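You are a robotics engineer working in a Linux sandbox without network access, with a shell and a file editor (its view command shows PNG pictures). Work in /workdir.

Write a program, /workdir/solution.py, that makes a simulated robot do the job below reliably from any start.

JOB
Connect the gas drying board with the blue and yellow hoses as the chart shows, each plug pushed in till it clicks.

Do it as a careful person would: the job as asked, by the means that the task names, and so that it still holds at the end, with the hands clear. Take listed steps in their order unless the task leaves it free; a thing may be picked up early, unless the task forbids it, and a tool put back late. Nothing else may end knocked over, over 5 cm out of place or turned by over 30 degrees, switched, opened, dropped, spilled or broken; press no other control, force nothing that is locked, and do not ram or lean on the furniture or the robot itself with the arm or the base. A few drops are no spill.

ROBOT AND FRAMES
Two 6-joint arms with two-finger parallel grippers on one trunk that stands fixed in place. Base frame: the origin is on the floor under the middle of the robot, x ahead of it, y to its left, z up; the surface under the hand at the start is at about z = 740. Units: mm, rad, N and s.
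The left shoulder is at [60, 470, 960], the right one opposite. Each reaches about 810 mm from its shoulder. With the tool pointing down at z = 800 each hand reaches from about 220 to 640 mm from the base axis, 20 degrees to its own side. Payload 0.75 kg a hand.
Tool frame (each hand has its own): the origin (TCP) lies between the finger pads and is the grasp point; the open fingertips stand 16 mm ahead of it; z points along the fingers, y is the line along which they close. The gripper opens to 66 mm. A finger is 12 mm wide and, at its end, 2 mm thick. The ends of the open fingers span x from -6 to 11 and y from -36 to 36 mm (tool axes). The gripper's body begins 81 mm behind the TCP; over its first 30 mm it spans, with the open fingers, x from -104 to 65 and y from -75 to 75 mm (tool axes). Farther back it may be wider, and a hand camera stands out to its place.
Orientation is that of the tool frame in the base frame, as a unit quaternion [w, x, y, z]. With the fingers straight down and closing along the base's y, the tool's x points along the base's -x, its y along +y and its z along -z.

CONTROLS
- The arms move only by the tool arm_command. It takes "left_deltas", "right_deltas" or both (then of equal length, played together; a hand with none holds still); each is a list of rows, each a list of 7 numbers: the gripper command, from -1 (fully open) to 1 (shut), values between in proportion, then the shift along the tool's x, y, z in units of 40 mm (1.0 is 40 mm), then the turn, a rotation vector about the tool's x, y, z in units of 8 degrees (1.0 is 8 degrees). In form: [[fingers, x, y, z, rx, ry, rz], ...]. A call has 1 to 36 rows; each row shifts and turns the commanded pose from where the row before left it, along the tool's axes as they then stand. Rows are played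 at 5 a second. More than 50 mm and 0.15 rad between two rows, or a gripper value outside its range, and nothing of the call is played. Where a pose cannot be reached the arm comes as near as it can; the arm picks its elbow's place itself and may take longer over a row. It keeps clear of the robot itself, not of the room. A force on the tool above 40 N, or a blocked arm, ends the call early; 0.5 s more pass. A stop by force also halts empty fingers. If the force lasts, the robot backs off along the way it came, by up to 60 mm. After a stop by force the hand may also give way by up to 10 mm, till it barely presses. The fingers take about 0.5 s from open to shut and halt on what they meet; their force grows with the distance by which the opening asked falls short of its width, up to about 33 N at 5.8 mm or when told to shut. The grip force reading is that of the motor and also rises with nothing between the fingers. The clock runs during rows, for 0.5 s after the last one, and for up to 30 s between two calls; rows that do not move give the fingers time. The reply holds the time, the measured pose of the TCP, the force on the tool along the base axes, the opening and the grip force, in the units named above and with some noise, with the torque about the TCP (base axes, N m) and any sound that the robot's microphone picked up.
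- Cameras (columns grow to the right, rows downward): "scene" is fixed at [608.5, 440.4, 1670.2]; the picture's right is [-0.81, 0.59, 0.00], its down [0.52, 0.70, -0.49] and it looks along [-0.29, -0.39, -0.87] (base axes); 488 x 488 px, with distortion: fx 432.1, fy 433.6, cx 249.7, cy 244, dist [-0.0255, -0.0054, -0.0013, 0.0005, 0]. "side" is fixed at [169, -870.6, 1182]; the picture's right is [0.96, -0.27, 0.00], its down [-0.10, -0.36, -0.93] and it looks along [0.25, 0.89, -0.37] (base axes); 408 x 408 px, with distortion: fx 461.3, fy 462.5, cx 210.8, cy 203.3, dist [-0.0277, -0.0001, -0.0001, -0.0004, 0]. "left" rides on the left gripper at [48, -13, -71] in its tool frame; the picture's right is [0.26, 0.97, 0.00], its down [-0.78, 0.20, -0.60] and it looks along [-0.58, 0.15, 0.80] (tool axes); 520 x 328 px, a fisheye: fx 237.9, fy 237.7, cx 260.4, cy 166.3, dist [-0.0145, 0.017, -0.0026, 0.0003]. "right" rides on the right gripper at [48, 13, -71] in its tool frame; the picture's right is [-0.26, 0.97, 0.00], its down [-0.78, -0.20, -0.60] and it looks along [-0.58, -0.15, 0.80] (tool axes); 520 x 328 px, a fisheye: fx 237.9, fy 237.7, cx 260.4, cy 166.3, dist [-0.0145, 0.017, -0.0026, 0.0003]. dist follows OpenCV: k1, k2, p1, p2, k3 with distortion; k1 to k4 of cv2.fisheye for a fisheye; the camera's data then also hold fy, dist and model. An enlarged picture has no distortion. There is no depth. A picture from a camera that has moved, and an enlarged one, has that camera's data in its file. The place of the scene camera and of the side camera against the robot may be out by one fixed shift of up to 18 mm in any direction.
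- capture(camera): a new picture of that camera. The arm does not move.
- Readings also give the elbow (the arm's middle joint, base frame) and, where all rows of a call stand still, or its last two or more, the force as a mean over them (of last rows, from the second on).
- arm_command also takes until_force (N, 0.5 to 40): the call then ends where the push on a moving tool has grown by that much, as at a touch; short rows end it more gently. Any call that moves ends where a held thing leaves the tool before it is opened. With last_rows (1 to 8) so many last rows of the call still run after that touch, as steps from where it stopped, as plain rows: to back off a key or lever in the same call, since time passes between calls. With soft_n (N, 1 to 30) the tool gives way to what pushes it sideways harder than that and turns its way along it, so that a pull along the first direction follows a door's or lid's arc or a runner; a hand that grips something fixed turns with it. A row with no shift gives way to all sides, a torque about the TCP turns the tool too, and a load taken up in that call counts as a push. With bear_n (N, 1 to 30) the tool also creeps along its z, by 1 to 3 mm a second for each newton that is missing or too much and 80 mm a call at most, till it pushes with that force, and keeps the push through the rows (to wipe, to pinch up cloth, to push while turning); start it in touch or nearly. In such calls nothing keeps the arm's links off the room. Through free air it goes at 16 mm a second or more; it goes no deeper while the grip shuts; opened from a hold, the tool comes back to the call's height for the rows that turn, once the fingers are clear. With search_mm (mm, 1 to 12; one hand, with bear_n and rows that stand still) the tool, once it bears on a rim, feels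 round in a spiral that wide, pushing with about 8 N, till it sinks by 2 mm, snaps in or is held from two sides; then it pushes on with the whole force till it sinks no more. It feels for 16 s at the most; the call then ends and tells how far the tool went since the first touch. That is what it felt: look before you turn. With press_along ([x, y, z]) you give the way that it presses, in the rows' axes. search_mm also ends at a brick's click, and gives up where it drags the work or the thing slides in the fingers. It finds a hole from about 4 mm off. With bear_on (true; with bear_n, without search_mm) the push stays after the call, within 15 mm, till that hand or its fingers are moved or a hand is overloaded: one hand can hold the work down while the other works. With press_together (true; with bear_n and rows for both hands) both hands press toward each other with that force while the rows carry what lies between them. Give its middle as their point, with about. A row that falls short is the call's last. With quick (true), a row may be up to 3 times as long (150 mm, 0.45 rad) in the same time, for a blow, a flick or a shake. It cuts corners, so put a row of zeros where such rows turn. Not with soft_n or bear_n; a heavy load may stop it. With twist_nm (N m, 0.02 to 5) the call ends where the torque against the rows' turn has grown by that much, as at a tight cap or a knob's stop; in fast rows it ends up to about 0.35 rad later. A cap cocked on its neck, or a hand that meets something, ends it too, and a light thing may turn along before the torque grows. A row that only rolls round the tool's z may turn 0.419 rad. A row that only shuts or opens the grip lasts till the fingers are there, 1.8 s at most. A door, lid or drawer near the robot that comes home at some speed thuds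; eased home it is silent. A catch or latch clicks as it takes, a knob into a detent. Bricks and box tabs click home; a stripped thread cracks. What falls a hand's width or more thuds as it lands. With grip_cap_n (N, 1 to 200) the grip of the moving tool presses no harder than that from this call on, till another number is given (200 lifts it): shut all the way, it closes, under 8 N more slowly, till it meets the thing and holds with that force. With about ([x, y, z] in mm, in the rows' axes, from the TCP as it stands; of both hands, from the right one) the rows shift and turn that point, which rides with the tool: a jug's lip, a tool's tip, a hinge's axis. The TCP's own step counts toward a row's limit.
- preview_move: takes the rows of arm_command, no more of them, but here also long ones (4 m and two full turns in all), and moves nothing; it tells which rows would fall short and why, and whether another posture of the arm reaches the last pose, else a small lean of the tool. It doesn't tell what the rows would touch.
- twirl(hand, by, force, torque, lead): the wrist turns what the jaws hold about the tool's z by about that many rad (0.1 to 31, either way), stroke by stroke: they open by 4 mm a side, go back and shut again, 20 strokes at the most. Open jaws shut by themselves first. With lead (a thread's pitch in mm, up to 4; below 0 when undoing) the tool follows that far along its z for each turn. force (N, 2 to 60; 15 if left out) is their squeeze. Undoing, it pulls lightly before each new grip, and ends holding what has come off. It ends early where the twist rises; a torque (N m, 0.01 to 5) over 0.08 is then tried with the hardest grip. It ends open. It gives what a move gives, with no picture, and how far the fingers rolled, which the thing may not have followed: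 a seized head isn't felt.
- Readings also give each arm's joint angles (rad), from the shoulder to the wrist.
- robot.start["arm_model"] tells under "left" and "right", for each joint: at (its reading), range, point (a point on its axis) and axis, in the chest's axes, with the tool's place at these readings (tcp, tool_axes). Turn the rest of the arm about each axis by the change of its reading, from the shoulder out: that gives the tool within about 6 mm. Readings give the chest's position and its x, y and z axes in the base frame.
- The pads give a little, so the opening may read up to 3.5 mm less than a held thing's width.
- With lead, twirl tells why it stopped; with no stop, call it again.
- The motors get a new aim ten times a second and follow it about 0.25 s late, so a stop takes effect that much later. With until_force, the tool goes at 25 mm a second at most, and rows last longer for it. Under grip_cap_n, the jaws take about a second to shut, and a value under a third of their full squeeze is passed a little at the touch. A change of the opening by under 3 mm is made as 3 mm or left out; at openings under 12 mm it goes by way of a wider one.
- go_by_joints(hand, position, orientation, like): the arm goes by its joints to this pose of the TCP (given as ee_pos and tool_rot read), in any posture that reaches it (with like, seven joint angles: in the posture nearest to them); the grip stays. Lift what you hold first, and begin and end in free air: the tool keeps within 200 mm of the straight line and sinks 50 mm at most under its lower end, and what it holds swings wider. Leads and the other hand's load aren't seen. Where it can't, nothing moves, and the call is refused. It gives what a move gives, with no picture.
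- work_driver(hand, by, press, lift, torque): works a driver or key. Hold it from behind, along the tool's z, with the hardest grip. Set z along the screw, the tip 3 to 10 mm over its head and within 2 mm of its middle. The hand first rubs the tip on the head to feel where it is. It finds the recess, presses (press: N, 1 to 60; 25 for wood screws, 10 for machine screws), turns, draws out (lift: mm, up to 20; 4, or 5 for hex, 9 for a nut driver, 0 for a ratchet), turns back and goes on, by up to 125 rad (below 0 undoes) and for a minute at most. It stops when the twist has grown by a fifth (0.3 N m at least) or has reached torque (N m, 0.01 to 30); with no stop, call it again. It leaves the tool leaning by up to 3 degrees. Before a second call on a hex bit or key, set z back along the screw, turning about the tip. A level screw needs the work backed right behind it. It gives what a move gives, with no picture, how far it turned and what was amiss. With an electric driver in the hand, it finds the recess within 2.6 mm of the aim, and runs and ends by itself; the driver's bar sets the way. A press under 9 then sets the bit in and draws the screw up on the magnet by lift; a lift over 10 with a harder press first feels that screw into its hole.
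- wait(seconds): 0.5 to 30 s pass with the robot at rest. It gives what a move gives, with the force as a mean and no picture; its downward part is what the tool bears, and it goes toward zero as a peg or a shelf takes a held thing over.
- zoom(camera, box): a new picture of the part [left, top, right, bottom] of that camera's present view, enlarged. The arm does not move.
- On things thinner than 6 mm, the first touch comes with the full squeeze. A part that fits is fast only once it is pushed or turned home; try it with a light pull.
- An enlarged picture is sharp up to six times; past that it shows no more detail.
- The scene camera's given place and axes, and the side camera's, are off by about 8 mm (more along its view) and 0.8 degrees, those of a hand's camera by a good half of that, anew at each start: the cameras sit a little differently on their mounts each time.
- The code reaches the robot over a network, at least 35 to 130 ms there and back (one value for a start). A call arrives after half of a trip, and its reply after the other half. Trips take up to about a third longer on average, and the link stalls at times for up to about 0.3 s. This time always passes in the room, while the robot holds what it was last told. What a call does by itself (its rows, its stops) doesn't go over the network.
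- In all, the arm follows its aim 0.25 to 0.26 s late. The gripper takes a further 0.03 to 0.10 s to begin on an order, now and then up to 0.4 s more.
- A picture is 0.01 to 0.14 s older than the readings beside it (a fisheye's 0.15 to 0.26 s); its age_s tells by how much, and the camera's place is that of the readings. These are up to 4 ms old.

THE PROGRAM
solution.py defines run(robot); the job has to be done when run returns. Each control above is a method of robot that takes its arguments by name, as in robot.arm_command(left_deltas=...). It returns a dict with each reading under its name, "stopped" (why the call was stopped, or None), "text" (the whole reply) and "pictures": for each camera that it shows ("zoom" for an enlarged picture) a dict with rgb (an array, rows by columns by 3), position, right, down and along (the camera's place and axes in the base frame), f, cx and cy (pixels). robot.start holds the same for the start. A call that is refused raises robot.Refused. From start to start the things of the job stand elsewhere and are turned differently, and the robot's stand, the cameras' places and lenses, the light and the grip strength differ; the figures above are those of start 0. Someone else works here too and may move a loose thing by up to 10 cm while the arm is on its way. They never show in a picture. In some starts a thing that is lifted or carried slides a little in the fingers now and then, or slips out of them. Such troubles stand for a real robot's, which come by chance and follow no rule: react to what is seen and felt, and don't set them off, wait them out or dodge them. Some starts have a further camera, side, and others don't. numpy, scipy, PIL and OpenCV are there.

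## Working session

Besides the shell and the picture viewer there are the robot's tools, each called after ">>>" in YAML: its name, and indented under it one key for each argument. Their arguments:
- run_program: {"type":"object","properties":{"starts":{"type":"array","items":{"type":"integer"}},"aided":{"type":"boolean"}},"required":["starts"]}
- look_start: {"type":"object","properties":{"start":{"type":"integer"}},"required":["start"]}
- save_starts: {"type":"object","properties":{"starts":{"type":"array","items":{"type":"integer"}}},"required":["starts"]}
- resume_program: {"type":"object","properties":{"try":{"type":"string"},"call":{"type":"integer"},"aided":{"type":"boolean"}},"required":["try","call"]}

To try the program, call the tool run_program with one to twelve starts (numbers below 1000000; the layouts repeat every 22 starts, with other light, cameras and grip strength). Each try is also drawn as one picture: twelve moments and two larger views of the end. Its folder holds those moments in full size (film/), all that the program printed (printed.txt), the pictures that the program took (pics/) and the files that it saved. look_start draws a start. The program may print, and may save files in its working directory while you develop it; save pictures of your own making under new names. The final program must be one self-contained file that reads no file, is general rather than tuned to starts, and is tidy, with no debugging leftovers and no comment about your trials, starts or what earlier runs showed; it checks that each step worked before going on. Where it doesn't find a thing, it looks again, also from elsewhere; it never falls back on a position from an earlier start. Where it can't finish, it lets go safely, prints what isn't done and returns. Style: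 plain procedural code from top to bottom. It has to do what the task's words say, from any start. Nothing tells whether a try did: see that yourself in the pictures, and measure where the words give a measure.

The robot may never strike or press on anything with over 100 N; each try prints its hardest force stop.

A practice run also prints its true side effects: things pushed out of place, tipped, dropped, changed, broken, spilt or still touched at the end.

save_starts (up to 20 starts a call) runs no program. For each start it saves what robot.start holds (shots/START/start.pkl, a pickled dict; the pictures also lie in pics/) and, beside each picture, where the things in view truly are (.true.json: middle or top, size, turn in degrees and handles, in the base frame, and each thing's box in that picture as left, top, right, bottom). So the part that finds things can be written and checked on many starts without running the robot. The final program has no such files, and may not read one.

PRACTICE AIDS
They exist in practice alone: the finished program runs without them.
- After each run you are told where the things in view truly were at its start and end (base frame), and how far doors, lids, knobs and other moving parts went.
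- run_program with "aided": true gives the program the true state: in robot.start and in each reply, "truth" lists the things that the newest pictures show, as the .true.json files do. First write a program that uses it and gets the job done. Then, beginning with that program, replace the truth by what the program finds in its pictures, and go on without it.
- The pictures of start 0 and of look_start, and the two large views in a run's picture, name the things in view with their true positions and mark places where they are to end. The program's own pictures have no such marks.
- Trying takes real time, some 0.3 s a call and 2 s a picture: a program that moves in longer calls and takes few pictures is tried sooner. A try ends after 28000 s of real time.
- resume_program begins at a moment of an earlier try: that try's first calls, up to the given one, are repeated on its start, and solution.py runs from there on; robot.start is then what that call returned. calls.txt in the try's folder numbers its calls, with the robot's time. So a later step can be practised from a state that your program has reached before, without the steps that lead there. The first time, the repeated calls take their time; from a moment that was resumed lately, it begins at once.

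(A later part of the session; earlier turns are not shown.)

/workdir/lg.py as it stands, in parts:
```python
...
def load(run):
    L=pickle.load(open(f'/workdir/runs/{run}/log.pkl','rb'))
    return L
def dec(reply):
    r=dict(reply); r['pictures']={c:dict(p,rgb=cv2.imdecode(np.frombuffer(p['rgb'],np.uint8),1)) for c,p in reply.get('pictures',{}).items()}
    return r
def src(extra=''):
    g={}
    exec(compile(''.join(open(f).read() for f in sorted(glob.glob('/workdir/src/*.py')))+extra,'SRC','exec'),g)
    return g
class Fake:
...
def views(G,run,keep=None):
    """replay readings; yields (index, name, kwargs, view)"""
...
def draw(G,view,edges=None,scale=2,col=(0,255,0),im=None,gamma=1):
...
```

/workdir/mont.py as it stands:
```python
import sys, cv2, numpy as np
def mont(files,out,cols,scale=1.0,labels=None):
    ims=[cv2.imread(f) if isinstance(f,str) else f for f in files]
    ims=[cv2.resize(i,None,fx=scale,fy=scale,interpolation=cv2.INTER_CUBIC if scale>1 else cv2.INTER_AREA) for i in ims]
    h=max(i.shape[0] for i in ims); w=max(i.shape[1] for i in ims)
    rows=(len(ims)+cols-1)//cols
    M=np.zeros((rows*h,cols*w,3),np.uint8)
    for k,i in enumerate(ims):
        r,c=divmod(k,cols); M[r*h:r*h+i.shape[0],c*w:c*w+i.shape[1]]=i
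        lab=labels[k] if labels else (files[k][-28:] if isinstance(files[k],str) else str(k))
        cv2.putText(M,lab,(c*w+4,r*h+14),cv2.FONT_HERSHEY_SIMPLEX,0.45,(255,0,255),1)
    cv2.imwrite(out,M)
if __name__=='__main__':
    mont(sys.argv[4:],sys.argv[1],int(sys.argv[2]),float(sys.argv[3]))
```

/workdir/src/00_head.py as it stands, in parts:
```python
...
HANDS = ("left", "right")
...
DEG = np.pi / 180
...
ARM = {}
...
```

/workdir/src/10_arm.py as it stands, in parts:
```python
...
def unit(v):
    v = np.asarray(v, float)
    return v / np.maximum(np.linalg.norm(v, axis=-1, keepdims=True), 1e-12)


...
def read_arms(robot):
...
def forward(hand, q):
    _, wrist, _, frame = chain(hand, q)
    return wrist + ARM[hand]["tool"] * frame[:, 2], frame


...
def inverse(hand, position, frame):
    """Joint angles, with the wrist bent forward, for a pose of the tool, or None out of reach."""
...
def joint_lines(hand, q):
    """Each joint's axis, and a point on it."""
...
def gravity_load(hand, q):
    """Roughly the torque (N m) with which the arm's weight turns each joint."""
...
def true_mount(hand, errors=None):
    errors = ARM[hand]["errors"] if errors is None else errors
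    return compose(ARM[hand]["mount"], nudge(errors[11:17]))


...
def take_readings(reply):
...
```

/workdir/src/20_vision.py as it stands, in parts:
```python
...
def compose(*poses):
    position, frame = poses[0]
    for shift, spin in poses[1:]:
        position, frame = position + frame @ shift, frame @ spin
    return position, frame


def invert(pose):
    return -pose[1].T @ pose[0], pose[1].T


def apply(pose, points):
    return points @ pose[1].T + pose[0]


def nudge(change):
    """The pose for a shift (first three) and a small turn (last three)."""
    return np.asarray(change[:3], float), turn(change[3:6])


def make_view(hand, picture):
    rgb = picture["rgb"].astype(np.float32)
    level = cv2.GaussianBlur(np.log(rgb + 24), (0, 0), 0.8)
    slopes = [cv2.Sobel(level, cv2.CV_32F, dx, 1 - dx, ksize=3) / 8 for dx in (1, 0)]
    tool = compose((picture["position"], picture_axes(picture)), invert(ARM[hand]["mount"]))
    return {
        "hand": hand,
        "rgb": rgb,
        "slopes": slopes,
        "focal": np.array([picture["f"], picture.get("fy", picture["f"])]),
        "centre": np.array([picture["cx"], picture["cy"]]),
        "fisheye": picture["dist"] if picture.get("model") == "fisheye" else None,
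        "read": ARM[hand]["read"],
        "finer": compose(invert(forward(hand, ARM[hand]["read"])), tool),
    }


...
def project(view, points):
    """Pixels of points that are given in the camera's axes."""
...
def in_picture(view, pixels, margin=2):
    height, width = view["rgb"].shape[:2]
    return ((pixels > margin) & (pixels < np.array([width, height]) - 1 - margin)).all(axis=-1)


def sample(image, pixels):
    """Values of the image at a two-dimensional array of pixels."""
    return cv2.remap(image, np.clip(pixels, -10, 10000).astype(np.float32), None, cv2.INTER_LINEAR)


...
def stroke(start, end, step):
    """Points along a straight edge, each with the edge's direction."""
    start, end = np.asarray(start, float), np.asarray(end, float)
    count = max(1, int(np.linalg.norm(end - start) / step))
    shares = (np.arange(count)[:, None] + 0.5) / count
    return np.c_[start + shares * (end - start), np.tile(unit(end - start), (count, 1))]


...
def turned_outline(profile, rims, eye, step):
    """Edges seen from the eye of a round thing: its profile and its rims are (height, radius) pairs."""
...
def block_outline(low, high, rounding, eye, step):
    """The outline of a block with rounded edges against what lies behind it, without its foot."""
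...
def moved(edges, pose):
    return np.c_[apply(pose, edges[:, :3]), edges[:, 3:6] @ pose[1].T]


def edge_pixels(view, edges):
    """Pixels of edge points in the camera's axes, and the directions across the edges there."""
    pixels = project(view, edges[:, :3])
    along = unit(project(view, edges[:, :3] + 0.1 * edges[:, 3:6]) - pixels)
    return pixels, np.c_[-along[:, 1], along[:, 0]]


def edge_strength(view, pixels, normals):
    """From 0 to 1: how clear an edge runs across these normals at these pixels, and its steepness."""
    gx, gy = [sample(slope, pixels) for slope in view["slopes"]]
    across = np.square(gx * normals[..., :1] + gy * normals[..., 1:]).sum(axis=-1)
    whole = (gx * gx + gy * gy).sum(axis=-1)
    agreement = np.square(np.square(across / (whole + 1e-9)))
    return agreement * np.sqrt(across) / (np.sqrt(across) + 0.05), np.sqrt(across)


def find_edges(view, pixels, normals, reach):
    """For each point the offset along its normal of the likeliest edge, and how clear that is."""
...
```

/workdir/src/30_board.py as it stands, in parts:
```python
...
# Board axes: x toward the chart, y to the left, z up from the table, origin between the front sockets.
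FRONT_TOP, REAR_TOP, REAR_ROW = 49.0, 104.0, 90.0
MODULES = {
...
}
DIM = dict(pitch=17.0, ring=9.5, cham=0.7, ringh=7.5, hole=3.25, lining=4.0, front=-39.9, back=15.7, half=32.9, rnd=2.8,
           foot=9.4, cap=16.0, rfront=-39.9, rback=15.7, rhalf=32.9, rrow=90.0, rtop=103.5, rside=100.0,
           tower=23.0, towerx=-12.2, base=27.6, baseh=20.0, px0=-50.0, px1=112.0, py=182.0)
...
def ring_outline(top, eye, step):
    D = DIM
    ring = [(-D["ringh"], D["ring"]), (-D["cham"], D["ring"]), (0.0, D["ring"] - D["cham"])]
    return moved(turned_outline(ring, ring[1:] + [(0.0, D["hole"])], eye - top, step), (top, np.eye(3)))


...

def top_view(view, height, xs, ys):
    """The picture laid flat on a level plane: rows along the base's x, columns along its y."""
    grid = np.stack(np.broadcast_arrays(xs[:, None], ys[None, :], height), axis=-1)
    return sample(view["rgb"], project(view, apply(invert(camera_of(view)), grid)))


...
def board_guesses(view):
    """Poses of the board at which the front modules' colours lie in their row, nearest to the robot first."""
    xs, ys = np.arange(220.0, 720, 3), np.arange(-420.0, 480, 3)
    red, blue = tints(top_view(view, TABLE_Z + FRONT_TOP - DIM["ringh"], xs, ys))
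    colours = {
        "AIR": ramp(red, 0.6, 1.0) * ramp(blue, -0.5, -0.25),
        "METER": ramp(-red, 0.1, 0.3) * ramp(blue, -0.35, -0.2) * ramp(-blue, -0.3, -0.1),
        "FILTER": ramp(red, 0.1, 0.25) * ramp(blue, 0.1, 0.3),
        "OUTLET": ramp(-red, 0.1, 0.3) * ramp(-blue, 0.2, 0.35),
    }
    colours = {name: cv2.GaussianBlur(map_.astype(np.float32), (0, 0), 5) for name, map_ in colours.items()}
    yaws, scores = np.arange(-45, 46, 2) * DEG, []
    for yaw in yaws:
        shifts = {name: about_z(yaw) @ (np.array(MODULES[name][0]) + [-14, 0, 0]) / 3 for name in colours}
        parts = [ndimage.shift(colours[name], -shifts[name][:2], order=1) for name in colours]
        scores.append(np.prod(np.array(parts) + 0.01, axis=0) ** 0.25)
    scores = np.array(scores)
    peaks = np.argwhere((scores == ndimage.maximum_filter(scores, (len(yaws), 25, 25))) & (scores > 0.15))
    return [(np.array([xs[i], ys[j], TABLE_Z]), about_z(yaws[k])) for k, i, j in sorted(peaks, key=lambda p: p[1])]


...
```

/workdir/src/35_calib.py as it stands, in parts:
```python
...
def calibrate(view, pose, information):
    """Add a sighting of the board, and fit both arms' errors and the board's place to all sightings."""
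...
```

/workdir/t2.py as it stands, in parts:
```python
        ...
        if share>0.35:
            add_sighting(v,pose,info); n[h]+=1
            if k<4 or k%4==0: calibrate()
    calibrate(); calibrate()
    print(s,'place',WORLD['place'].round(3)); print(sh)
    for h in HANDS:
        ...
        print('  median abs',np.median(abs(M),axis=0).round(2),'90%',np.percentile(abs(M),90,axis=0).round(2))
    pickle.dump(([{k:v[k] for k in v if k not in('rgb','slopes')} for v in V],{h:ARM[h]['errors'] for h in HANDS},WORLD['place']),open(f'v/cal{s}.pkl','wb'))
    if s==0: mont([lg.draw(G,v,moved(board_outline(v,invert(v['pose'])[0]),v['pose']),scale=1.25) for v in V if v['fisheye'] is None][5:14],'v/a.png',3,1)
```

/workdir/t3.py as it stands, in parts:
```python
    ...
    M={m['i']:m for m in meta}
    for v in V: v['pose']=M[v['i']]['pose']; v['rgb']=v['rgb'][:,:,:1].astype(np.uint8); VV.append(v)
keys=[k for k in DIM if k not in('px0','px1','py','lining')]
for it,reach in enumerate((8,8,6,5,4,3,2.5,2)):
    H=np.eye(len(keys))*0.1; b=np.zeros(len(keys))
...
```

View /workdir/v/a.png

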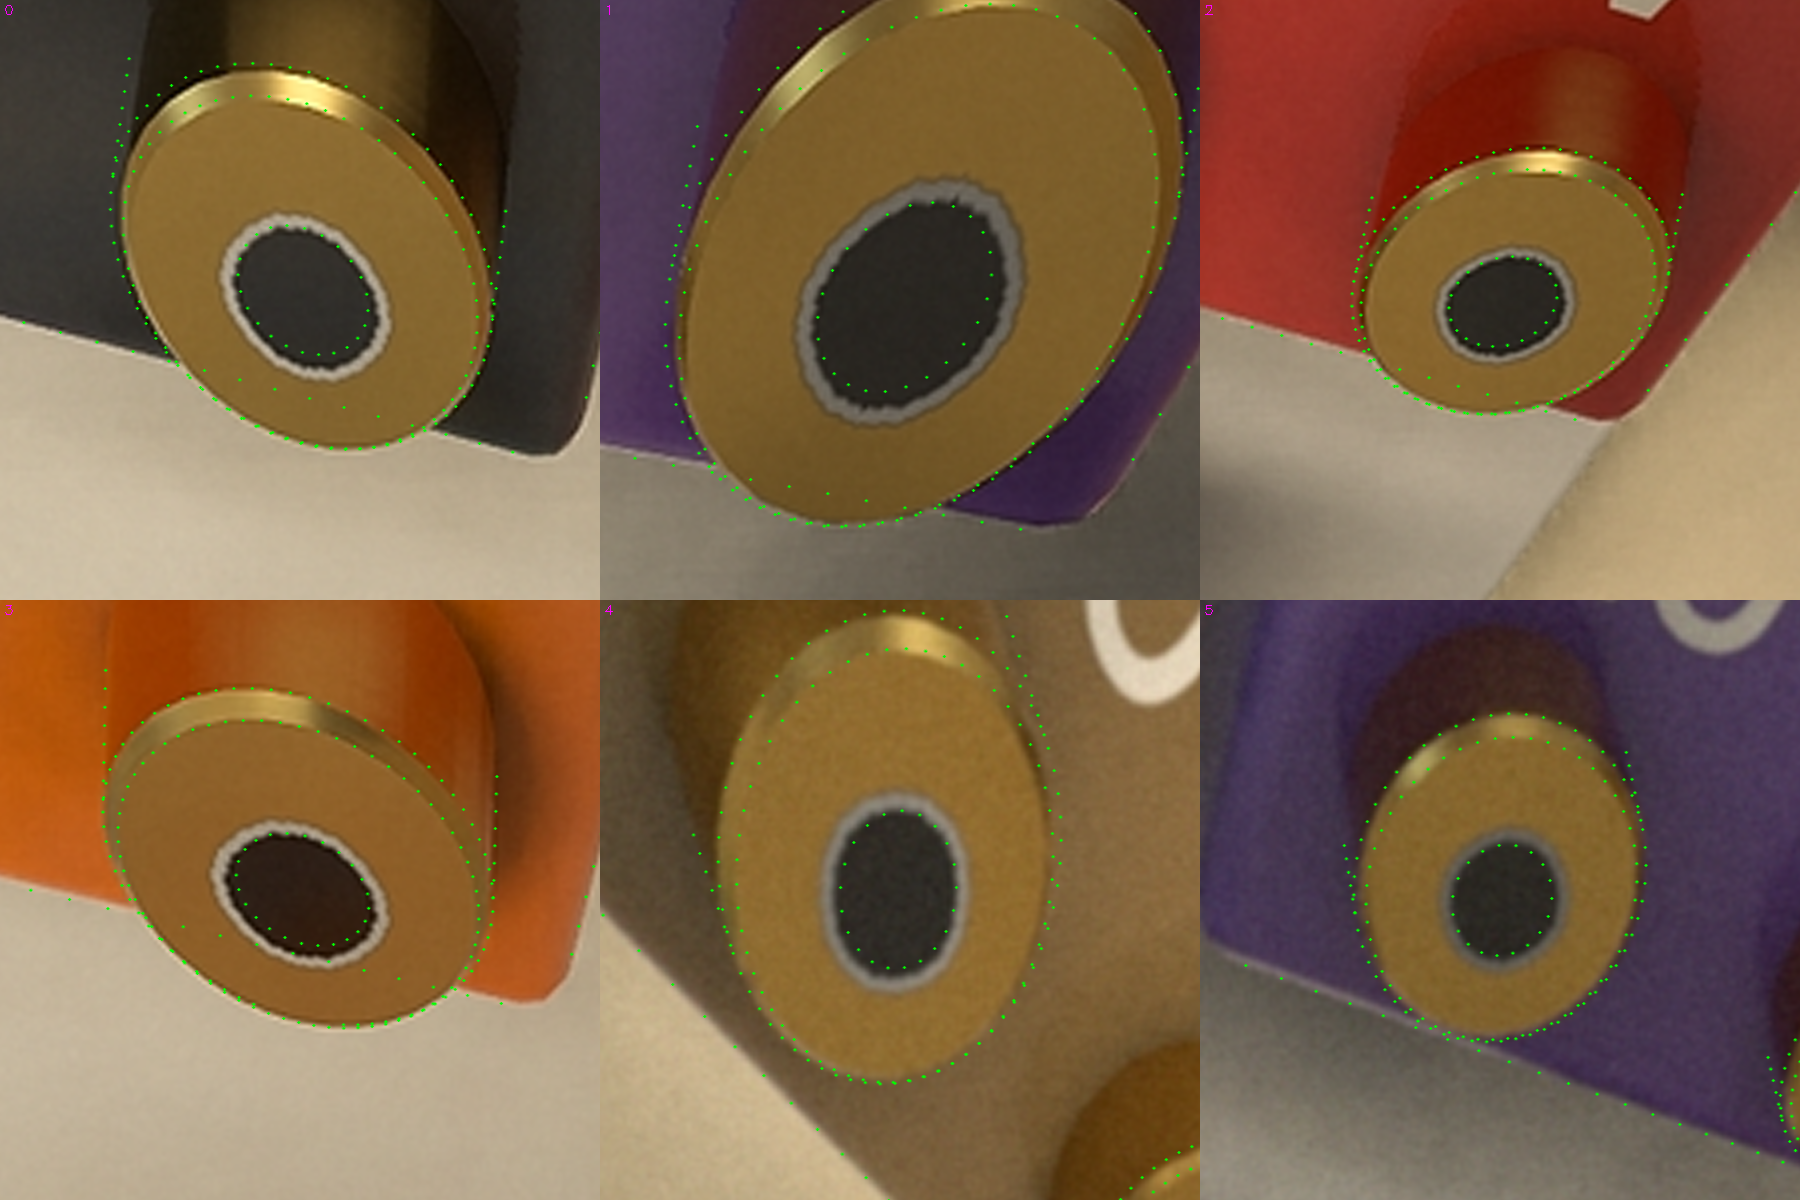

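```bash
cd /workdir; python3 - <<'E'
p='/workdir/src/30_board.py'; s=open(p).read()
s=s.replace('ring=9.5, cham=0.7, ringh=7.5, hole=3.25','ring=9.0, cham=0.2, ringh=7.5, hole=3.3')
s=s.replace('''ring = [(-D["ringh"], D["ring"]), (-D["cham"], D["ring"]), (0.0, D["ring"] - D["cham"])]''','''ring = [(-D["ringh"], D["ring"]), (-0.35, D["ring"])]''').replace('ring[1:] + [(0.0, D["hole"])]','ring[1:] + [(D["cham"], D["hole"])]')
open(p,'w').write(s)
E
sed -i 's/(8,8,6,5,4,3,2.5,2)/(4,4,3,3,3,2.5,2.5,2)/' t3.py; python3 t3.py | tail -2 | head -1
```

```text
{'pitch': 17.0, 'ring': 9.18, 'cham': 0.7, 'ringh': 7.81, 'hole': 3.4, 'front': -39.72, 'back': 15.67, 'half': 32.84, 'rnd': 2.81, 'foot': 9.31, 'cap': 16.0, 'rfront': -39.92, 'rback': 15.63, 'rhalf': 32.8, 'rrow': 90.12, 'rtop': 103.76, 'rside': 99.98, 'tower': 23.02, 'towerx': -12.22, 'base': 27.55, 'baseh': 19.88}
```

```bash
cd /workdir; python3 - <<'E'
p='/workdir/src/20_vision.py'; s=open(p).read()
s=s.replace('''    level = cv2.GaussianBlur(np.log(rgb + 24), (0, 0), 0.8)
    slopes = [cv2.Sobel(level, cv2.CV_32F, dx, 1 - dx, ksize=3) / 8 for dx in (1, 0)]
''','''    smooth = cv2.GaussianBlur(rgb, (0, 0), 0.8)
    slopes = [cv2.Sobel(smooth, cv2.CV_32F, dx, 1 - dx, ksize=3) / 8 for dx in (1, 0)]
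''').replace('''        "slopes": slopes,
''','''        "slopes": slopes,
        "level": cv2.GaussianBlur(rgb, (0, 0), 2) + 24,
''')
s=s.replace('''    across = np.square(gx * normals[..., :1] + gy * normals[..., 1:]).sum(axis=-1)
    whole = (gx * gx + gy * gy).sum(axis=-1)
    agreement = np.square(np.square(across / (whole + 1e-9)))
    return agreement * np.sqrt(across) / (np.sqrt(across) + 0.05), np.sqrt(across)
''','''    gain = 1 / np.square(np.maximum(sample(view["level"], pixels), 24))
    across = np.square(gx * normals[..., :1] + gy * normals[..., 1:])
    contrast = np.sqrt((across * gain).sum(axis=-1))
    agreement = np.square(contrast) / (((gx * gx + gy * gy) * gain).sum(axis=-1) + 1e-9)
    return agreement ** 4 * contrast / (contrast + 0.05), np.sqrt(across.sum(axis=-1))
''')
open(p,'w').write(s)
p='/workdir/src/30_board.py'; s=open(p).read()
s=s.replace('cham=0.2','cham=0.6').replace('hole=3.3','hole=3.45');open(p,'w').write(s)
E
sed -i "s/v\['rgb'\]=v\['rgb'\]\[:,:,:1\].astype(np.uint8)/v['rgb']=v['rgb'][:,:,:1].astype(np.uint8)/" t3.py; python3 t3.py | tail -2 | head -1
```

```text
{'pitch': 17.0, 'ring': 9.17, 'cham': 0.68, 'ringh': 7.81, 'hole': 3.42, 'front': -39.78, 'back': 15.69, 'half': 32.86, 'rnd': 2.84, 'foot': 9.21, 'cap': 16.0, 'rfront': -39.97, 'rback': 15.65, 'rhalf': 32.83, 'rrow': 90.17, 'rtop': 103.7, 'rside': 99.98, 'tower': 23.07, 'towerx': -12.24, 'base': 27.59, 'baseh': 19.83}
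```

```bash
cd /workdir; python3 - <<'E'
p='/workdir/src/30_board.py'; s=open(p).read()
a=s.index('FRONT_TOP, REAR_TOP'); b=s.index('def top_view')
s=s[:a]+'''FRONT_TOP, REAR_TOP, REAR_ROW = 49.3, 104.1, 90.0
MODULES = {
    "AIR": ((0.0, 135.0, FRONT_TOP), ("A", "B")),
    "METER": ((0.0, 45.0, FRONT_TOP), ("IN", "OUT")),
    "FILTER": ((0.0, -45.0, FRONT_TOP), ("IN", "OUT")),
    "OUTLET": ((0.0, -135.0, FRONT_TOP), ("OVEN", "CELL")),
    "SILICA": ((REAR_ROW, 100.0, REAR_TOP), ("IN", "OUT")),
    "CARBON": ((REAR_ROW, 0.0, REAR_TOP), ("IN", "OUT")),
    "SIEVE": ((REAR_ROW, -100.0, REAR_TOP), ("IN", "OUT")),
}
SOCKETS = {name + " " + port: np.array(top) + [0, side * 17.0, 0]
           for name, (top, ports) in MODULES.items() for port, side in zip(ports, (1, -1))}
RING = [(-8.3, 9.15), (-0.85, 9.15)]
RING_RIMS = [RING[1], (0.2, 3.42)]
TOWER = [(9.0, 27.6), (19.6, 27.6), (19.6, 23.05), (80.0, 23.05)]


def module_block(name):
    """The low and the high corner of a module's block."""
    x, y, z = MODULES[name][0]
    return np.array([[x - 39.9, y - 32.85, 9.0 if z < REAR_TOP else 80.0], [x + 15.7, y + 32.85, z - 8.3]])


def module_outline(name, eye):
    top, ports = MODULES[name]
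    step = max(0.8, np.linalg.norm(eye - top) / 130)
    edges = [block_outline(*module_block(name), 2.8, eye, 2.5 * step)]
    if eye[2] > top[2] + 5:
        for socket in (SOCKETS[name + " " + port] for port in ports):
            edges.append(moved(turned_outline(RING, RING_RIMS, eye - socket, step), (socket, np.eye(3))))
    if top[2] == REAR_TOP and eye[2] < REAR_TOP + 30:
        foot = np.array([top[0] - 12.2, top[1], 0])
        edges.append(moved(turned_outline(TOWER, TOWER[0:3:2], eye - foot, 3 * step), (foot, np.eye(3))))
    return np.vstack(edges)


def board_outline(view, eye):
    return np.vstack([module_outline(name, eye) for name in MODULES])


'''+s[b:]
s=s.replace('FRONT_TOP - DIM["ringh"]','FRONT_TOP - 8')
open(p,'w').write(s)
s=open('/workdir/t2.py').read()
s=s.replace('''            add_sighting(v,pose,info); n[h]+=1
            if k<4 or k%4==0: calibrate()
    calibrate(); calibrate()
''','''            calibrate(v,pose,info); n[h]+=1
''').replace("print(sh)","print(np.percentile(sh,[0,10,50]))").replace("not in('rgb','slopes')","not in('rgb','slopes','level')")
s=s[:s.index('    if s==0: mont')]
open('/workdir/t2.py','w').write(s)
E
time python3 t2.py 0 6 9 17
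cat > t5.py <<'E'
import lg, numpy as np, time, sys, pickle, cv2
from mont import mont
G=lg.src(); globals().update({k:v for k,v in G.items() if not k.startswith('__')})
meta,err,place=pickle.load(open(f'v/cal0.pkl','rb'))
sel=[[m for m in meta if m['fisheye'] is not None and m['hand']==h and abs(m['width']-w)<4][1] for h in HANDS for w in (66,36,13)]
V=lg.views(G,f'014_start0',{m['i'] for m in sel}); ims=[]
for v in V:
    h=v['hand']; E=[]
    for s in (1,-1):
        w=v['width']/2
        P=np.array([[-10,w+1,-10],[-2,w,16],[8,w+2,16],[14,w+8,-10]])*[1,s,1]
        E+=[stroke(a,b,1) for a,b in zip(P,P[1:])]
    im=lg.draw(G,v,moved(np.vstack(E),invert(true_mount(h,err[h]))),scale=3,gamma=0.6); ims.append(im[200:750,350:1250])
mont(ims,'v/a.png',2,1,[str((v['hand'],v['width'])) for v in V])
E
python3 t5.py
```

```text
0 place [401.343 -16.792  -0.1  ]
[0.21 0.54 0.69]
left [-22.6 -13.2   7.7  46.9  31.6 -70.3   0.1   1.3   2.8   0.1   0.3] [-2.   0.5  0.9] [-5.2 -6.4  3.7]
  median abs [0.3  0.51 0.35 2.41 1.65 1.26] 90% [1.29 1.25 0.81 5.38 4.65 2.98]
right [ -7.6 -13.7  12.   41.3   0.4 -49.9   0.8  -1.    1.6   1.   -0.8] [-0.1  1.9  1.1] [-1.8  4.5 -2.5]
  median abs [0.32 0.34 0.35 1.46 1.08 1.16] 90% [0.87 0.92 0.82 3.25 2.73 2.1 ]
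6 place [440.586  11.452  -0.007]
[0.5  0.59 0.72]
left [ -3.9  -2.4  -1.3  32.5 -32.8  30.3  -0.   -1.   -2.2  -2.9   0.5] [ 1.9 -3.4 -3.3] [ 3.  -6.4 -8.4]
  median abs [0.38 0.42 0.32 2.04 0.89 1.09] 90% [0.88 1.6  0.76 5.71 2.79 2.59]
right [ 16.7   8.4  -2.2 -73.3  -3.1  36.4   0.6  -2.7  -4.9  -0.2  -0.7] [4.4 3.5 0.6] [ 1.1 -2.4  0.3]
  median abs [0.47 0.59 0.52 2.13 1.32 1.  ] 90% [1.33 1.11 0.98 5.11 3.   3.05]
9 place [354.609 -19.312   0.028]
[0.52 0.6  0.71]
left [  4.8   0.3 -10.7  12.4 -10.7  14.7  -0.1   0.7   1.9  -0.2   0.4] [-2.1  2.5  3. ] [ 1.2 -3.2 -3.4]
  median abs [0.53 0.52 0.35 2.41 1.32 1.41] 90% [1.   1.39 0.82 5.88 3.88 2.88]
right [  9.5   6.8   1.  -59.   24.2  -6.9   0.5  -2.1  -6.6  -3.5   0.3] [ 1.8 -1.  -1. ] [5.5 6.2 3.2]
  median abs [0.44 0.33 0.25 1.17 1.05 0.79] 90% [1.12 0.88 0.63 3.6  2.95 2.59]
17 place [460.817  81.626  -0.272]
[0.44 0.57 0.71]
left [-27.2  -4.   -3.7  66.7  14.2 106.5   0.2   0.2  -0.9  -1.1   0.5] [ 0.4 -0.3 -2.7] [-8.8  4.2 -9.3]
  median abs [0.32 0.42 0.42 2.71 1.54 0.93] 90% [0.95 1.43 0.93 6.18 4.22 2.71]
right [  6.8 -11.8   7.5  -5.4 -28.4 -77.7   0.6   0.7   0.4  -1.5  -0.8] [ 0.5  2.9 -4.1] [-2.7  5.6 -4.6]
  median abs [0.33 0.26 0.29 1.51 1.4  1.08] 90% [0.8  0.53 0.72 3.42 2.48 2.2 ]
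real	0m28.096s
user	0m30.472s
sys	0m1.228s
Traceback (most recent call last):
  File "/workdir/t5.py", line 5, in <module>
    sel=[[m for m in meta if m['fisheye'] is not None and m['hand']==h and abs(m['width']-w)<4][1] for h in HANDS for w in (66,36,13)]
         ~~~~~~~~~~~~~~~~~~~~~~~~~~~~~~~~~~~~~~~~~~~~~~~~~~~~~~~~~~~~~~~~~~~~~~~~~~~~~~~~~~~~~~^^^
IndexError: list index out of range
```

View /workdir/v/a.png

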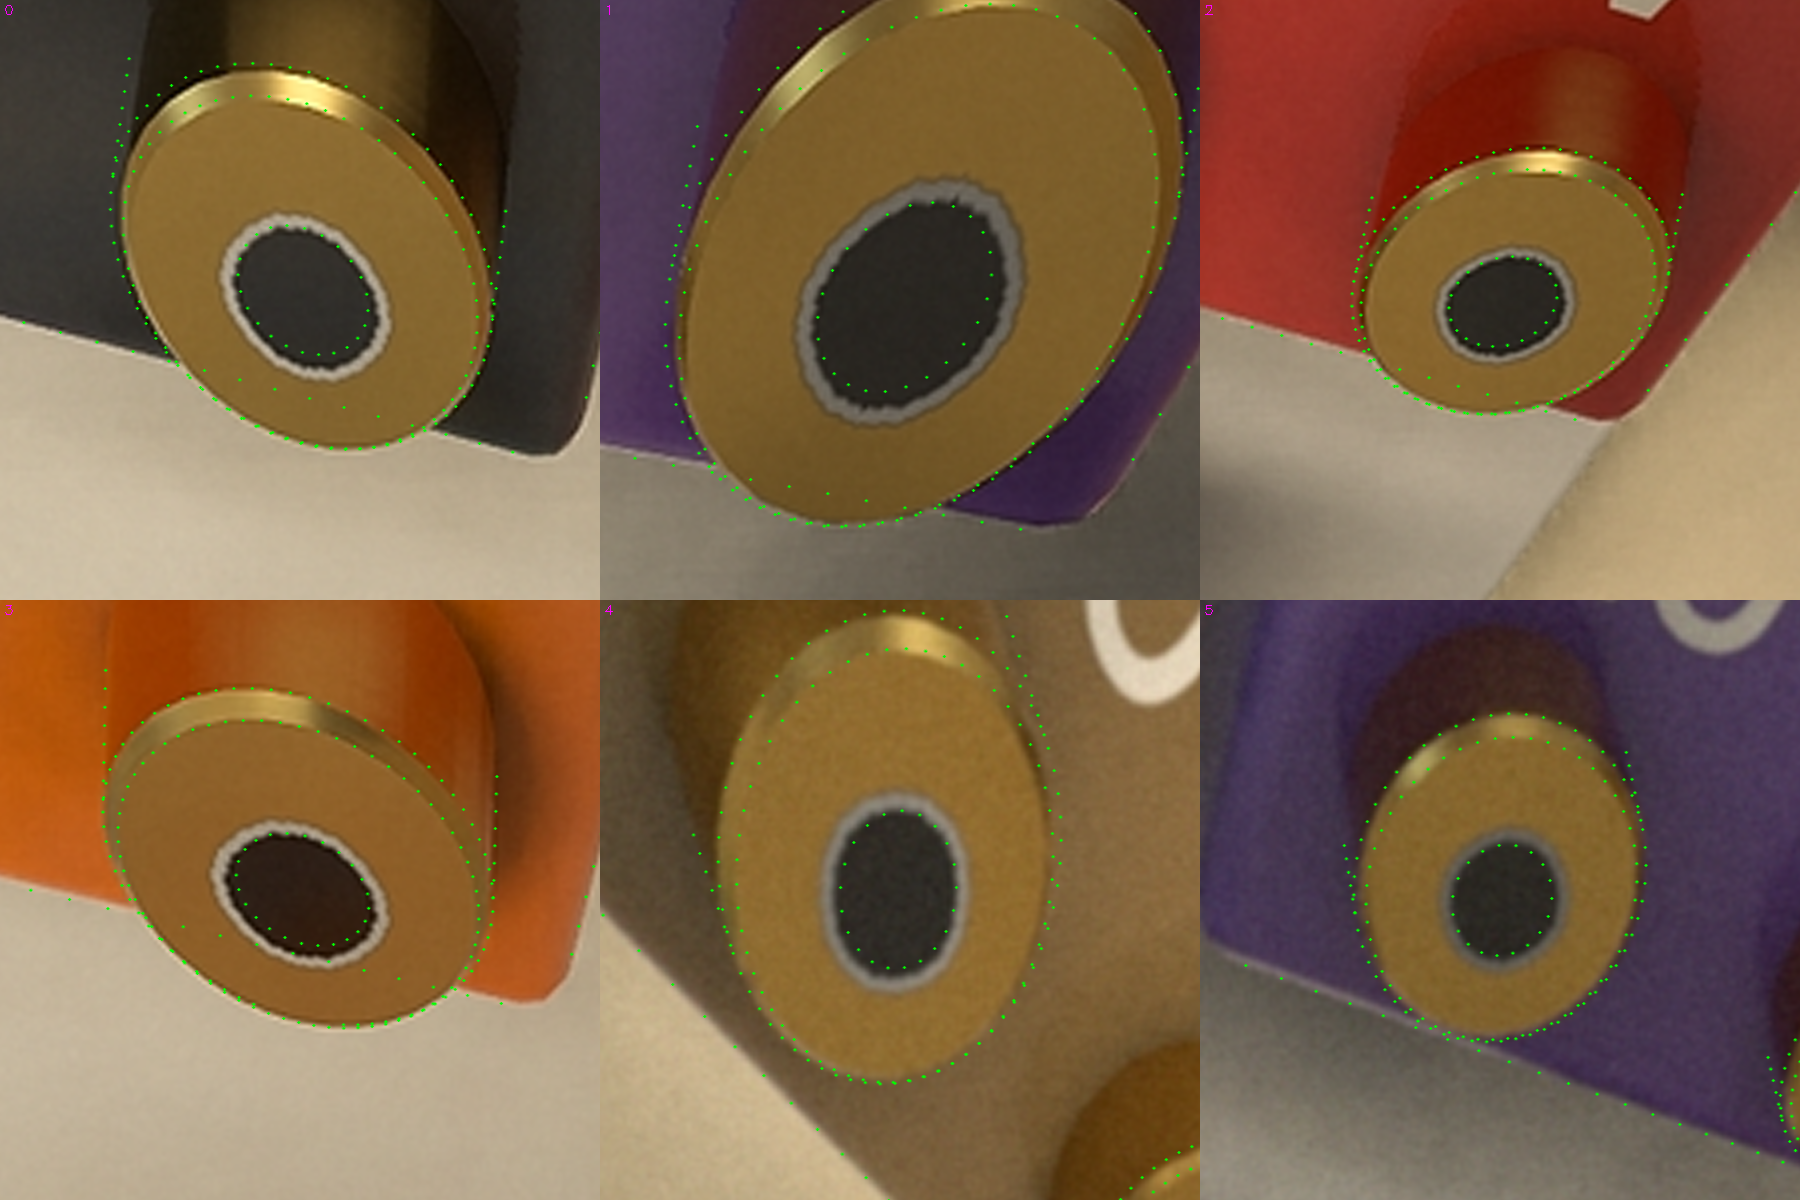

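```bash
cd /workdir
sed -i "s/abs(m\['width'\]-w)<4\]\[1\] for h in HANDS for w in (66,36,13)/abs(m['width']-w)<4][0] for h in HANDS for w in (66,36,13)/" t5.py; python3 t5.py
```

```text
(no output)
```

View /workdir/v/a.png

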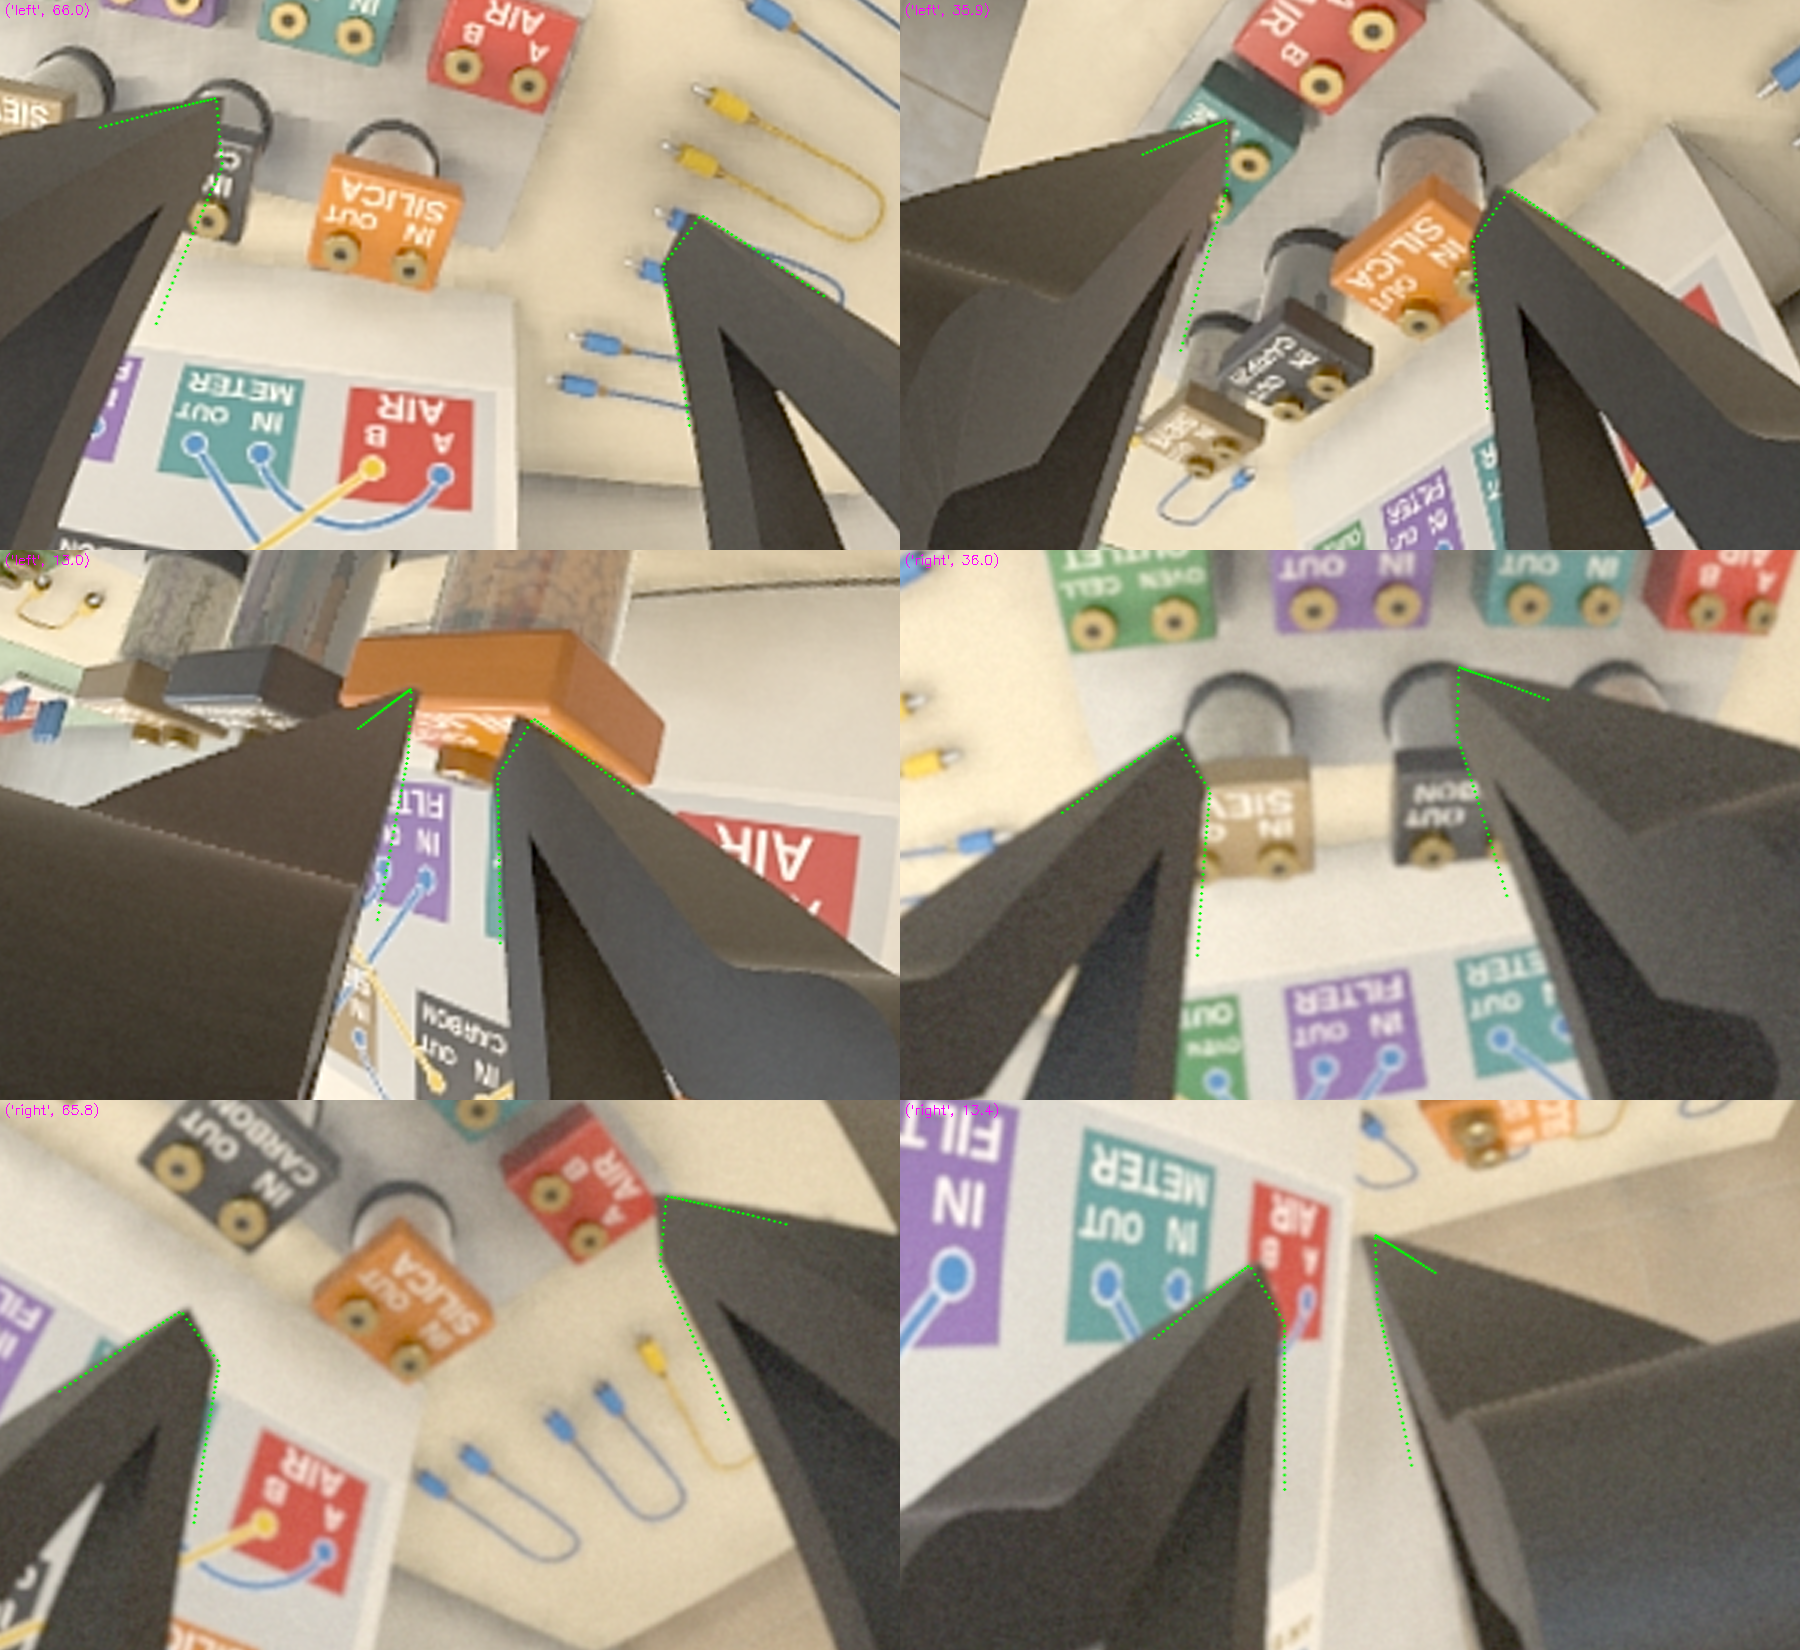

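```bash
cd /workdir; cat > t6.py <<'E'
import lg, numpy as np, time, sys, pickle, cv2
np.set_printoptions(suppress=True,linewidth=200)
G=lg.src(); globals().update({k:v for k,v in G.items() if not k.startswith('__')})
P=np.array([[-9,3,-10],[-2,0,16],[8,2,16],[16,10,-10.]]); groups=[]
for s in (0,6,9,17):
    meta,err,place=pickle.load(open(f'v/cal{s}.pkl','rb'))
    V=lg.views(G,f'014_start{s}',{m['i'] for m in meta if m['width']>30})
    for h in HANDS: groups.append(dict(m=invert(true_mount(h,err[h])),x=np.zeros(6),V=[v for v in V if v['hand']==h],n=(s,h)))
def out(P,w):
    E=[]
    for s in (1,-1):
        Q=(P+[0,w/2,0])*[1,s,1]
        for a,b,n in zip(Q,Q[1:],(20,7,20)):
            t=np.linspace(.08,.92,n)[:,None]; E.append(np.c_[a+t*(b-a),np.tile(unit(b-a),(n,1))])
    return np.vstack(E)
free=[0,1,3,4,5,6,7,8,9,10]
for reach in (6,5,4,3,3,2,2,2):
    H=np.eye(10)/25; b=np.zeros(10); keep=[]
    for g in groups:
        J=[];O=[];C=[]
        for v in g['V']:
            f=lambda x,P: project(v,apply(compose(nudge(x),g['m']),out(P,v['width'])[:,:3]))
            px,n=edge_pixels(v,moved(out(P,v['width']),compose(nudge(g['x']),g['m']))); ok=in_picture(v,px,reach)
            if ok.sum()<5: continue
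            cols=[((f(g['x']+d,P)-px)*n).sum(1)/1e-4 for d in np.eye(6)*1e-4]+[((f(g['x'],P+np.eye(12)[k].reshape(4,3)*1e-4)-px)*n).sum(1)/1e-4 for k in free]
            o,c=find_edges(v,px[ok],n[ok],reach); J.append(np.array(cols).T[ok]);O.append(o);C.append(c)
        J=np.vstack(J);O=np.concatenate(O);C=np.concatenate(C); w=C/(1+(O/(0.6*reach))**2)**2/16
        A=(J.T*w)@J; r=(J.T*w)@O; pr=np.diag(np.repeat([1/0.8,1/0.002],3)**2); A[:6,:6]+=pr; r[:6]-=pr@g['x']
        K=A[6:,:6]@np.linalg.inv(A[:6,:6]); H+=A[6:,6:]-K@A[:6,6:]; b+=r[6:]-K@r[:6]; keep.append((A,r)); g['e']=np.median(abs(O))
    d=np.linalg.solve(H,b); P.ravel()[free]+=d
    for g,(A,r) in zip(groups,keep): g['x']=g['x']+np.linalg.solve(A[:6,:6],r[:6]-A[:6,6:]@d)
print(P.round(2))
for g in groups: print(g['n'],g['x'][:3].round(2),(g['x'][3:]*1e3).round(1),round(g['e'],2))
E
python3 t6.py
```

```text
[[-10.83   2.53 -10.  ]
 [ -1.66  -0.07  15.07]
 [  8.18   0.39  16.79]
 [ 12.92  13.81 -10.  ]]
(0, 'left') [-0.49 -0.2  -0.1 ] [-0.1 -0.6  1. ] 0.27
(0, 'right') [-0.02 -0.21 -0.25] [-0.1  0.1 -0.7] 0.26
(6, 'left') [ 0.3  -0.21  0.28] [ 0.  -0.   1.9] 0.32
(6, 'right') [ 0.78 -0.15  0.04] [ 0.   0.5 -0.5] 0.21
(9, 'left') [-0.98  0.27  0.47] [-0.2 -0.6 -0.5] 0.29
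(9, 'right') [0.88 0.41 0.13] [-0.2  0.7 -1.4] 0.27
(17, 'left') [ 1.22 -0.77 -0.74] [ 0.7  0.9 -2.1] 0.45
(17, 'right') [-0.23  0.58 -0.04] [-0.4 -0.  -1.1] 0.26
```

```bash
cd /workdir; cat > t7.py <<'E'
import lg, numpy as np
np.set_printoptions(suppress=True,linewidth=200,precision=1)
G=lg.src(); globals().update({k:v for k,v in G.items() if not k.startswith('__')})
for s in (0,6,9,17):
    L=lg.load(f'014_start{s}'); read_arms(lg.Fake(lg.dec(L[0][2])))
    cmd={h:forward(h,ARM[h]['command']) for h in HANDS}; D={h:[] for h in HANDS}
    for n,k,r in L[1:]:
        if n!='arm_command': continue
        take_readings(r)
        for h in HANDS:
            if h+'_deltas' not in k: continue
            qs=[]
            for row in k[h+'_deltas']:
                cmd[h]=compose(cmd[h],nudge(np.r_[np.array(row[1:4])*40,np.array(row[4:])*8*DEG])); qs.append(inverse(h,*cmd[h]))
            if len(qs)<5 or any(q is None for q in qs[-5:]): continue
            e=qs[-1]-ARM[h]['read']; ax,pt=joint_lines(h,ARM[h]['read']); p=forward(h,ARM[h]['read'])[0]
            tau=np.cross(ax,p-pt)@np.array(r[h+'_wrist_force'])/1000+ax@np.array(r[h+'_ft_torque'])
            D[h].append(np.r_[e,qs[-1]-qs[-4],gravity_load(h,qs[-1]),tau])
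    for h in HANDS:
        A=np.array(D[h]); out=[]
        for j in range(6):
            ok=abs(A[:,6+j])>0.02; X=np.c_[np.sign(A[ok,6+j]),np.ones(ok.sum())]
            c=np.linalg.lstsq(X,A[ok,j],rcond=None)[0]; out.append('%5.1f%+5.1f(%.1f)'%(c[0]*1e3,c[1]*1e3,np.std(A[ok,j]-X@c)*1e3))
        print(s,h[0],' '.join(out))
        print('    K',[ '%.1f(%.2f)'%(-np.polyfit(A[:,j],A[:,18+j],1)[0],np.corrcoef(A[:,j],A[:,18+j])[0,1]) for j in range(6)])
print(A[:12,[1,7,13,19,2,8,14,20]]*[1e3,1e3,1,1,1e3,1e3,1,1])
E
python3 t7.py
```

```text
0 l  -1.5 -0.6(3.5)   9.1 -8.4(5.4)   0.8 +6.8(8.3)   6.3 -2.7(9.4)   7.5 -3.8(6.9)   6.5 +3.5(9.4)
    K ['65.8(-0.23)', '46.8(-0.42)', '-30.9(0.10)', '14.6(-0.56)', '129.2(-0.59)', '-3.3(0.62)']
0 r   2.0 +0.8(2.7)   8.2 -6.9(11.0)   2.0 +3.1(20.5)   6.6 -7.1(8.5)  -0.6 -8.7(10.3)   6.1 +4.2(7.4)
    K ['-51.5(0.18)', '4.0(-0.04)', '29.2(-0.23)', '19.8(-0.52)', '47.1(-0.31)', '-3.3(0.47)']
6 l   1.1 +1.4(2.4)  15.6-11.2(5.0)   5.0 +1.3(6.8)   7.4 +6.6(9.3)   5.5 -1.6(3.6)   5.8 -2.5(7.7)
    K ['51.7(-0.14)', '24.7(-0.19)', '196.9(-0.69)', '13.2(-0.56)', '4.0(-0.01)', '-4.0(0.57)']
6 r   0.8 +0.9(3.3)   3.5 +6.5(4.5)   2.2 -6.4(7.2)   0.2 -2.7(4.6)   4.5 -0.7(3.4)   0.5 +0.2(5.2)
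    K ['0.6(-0.00)', '6.3(-0.05)', '135.0(-0.39)', '7.0(-0.09)', '199.2(-0.55)', '-0.0(0.00)']
9 l   0.1 -2.7(3.4)   5.6-10.6(15.6)  -4.4+11.0(30.5)   3.5 +5.0(9.3)  -1.7 -9.4(13.7)   6.5 -2.2(7.7)
    K ['167.1(-0.56)', '36.3(-0.51)', '-6.6(0.07)', '12.0(-0.38)', '44.0(-0.30)', '-2.6(0.39)']
9 r   0.2 +1.2(3.7)   8.2 +1.8(5.7)   6.8 -9.0(4.0)  -4.1 -2.3(4.9)   4.3 +2.4(4.7)  -2.2 +2.7(6.5)
    K ['-44.5(0.23)', '10.7(-0.13)', '88.0(-0.36)', '-12.3(0.31)', '124.4(-0.47)', '3.6(-0.48)']
17 l   1.2 +1.5(4.4)   7.7 -9.6(5.0)   4.2 +3.6(8.3)   3.2 +2.3(5.9)   4.5 -6.0(6.1)   6.7 +1.9(4.7)
    K ['145.8(-0.58)', '37.2(-0.31)', '54.2(-0.20)', '17.5(-0.32)', '110.3(-0.47)', '-4.5(0.63)']
17 r   1.0 +0.6(2.4)  13.5 -9.3(10.1)   9.6 +9.4(18.6)   5.9 -3.6(10.0)   6.0 -3.5(9.3)   5.1 +2.6(10.0)
    K ['179.5(-0.34)', '-26.3(0.38)', '44.1(-0.29)', '12.6(-0.48)', '30.7(-0.13)', '-3.8(0.58)']
[[   2.9    0.     3.8   -0.2   -4.6    0.     4.2   -2.6]
 [  20.2  100.6    8.5    2.1  -26.3 -150.1    4.2    4.9]
 [ -18.4  -34.     8.6   -0.2    2.5  123.2    4.5   -4.5]
 [  -8.9   66.5    9.8   -1.5   39.6   44.7    4.3   -0.2]
 [ -32.9  -73.6    8.7   -1.2   27.5   98.2    4.2   -5.2]
 [ -17.1  -29.4    7.4    0.3    6.7   62.3    4.5   -3.7]
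 [   5.7  107.5    8.5    0.9   -7.5   -6.1    4.4    3.9]
 [  11.   120.4    8.4    1.2  -13.7  -30.     4.     4.1]
 [  12.1  121.9    8.    -0.1   -8.7  -17.2    4.3    2.1]
 [   4.3  120.     9.    -0.6   -4.7  -36.     4.     2.5]
 [ -18.6  154.2   10.4   -1.1   40.1 -124.5    4.5    2.2]
 [   6.2  125.2    9.     0.    -4.1  -39.     4.5    3.2]]
```

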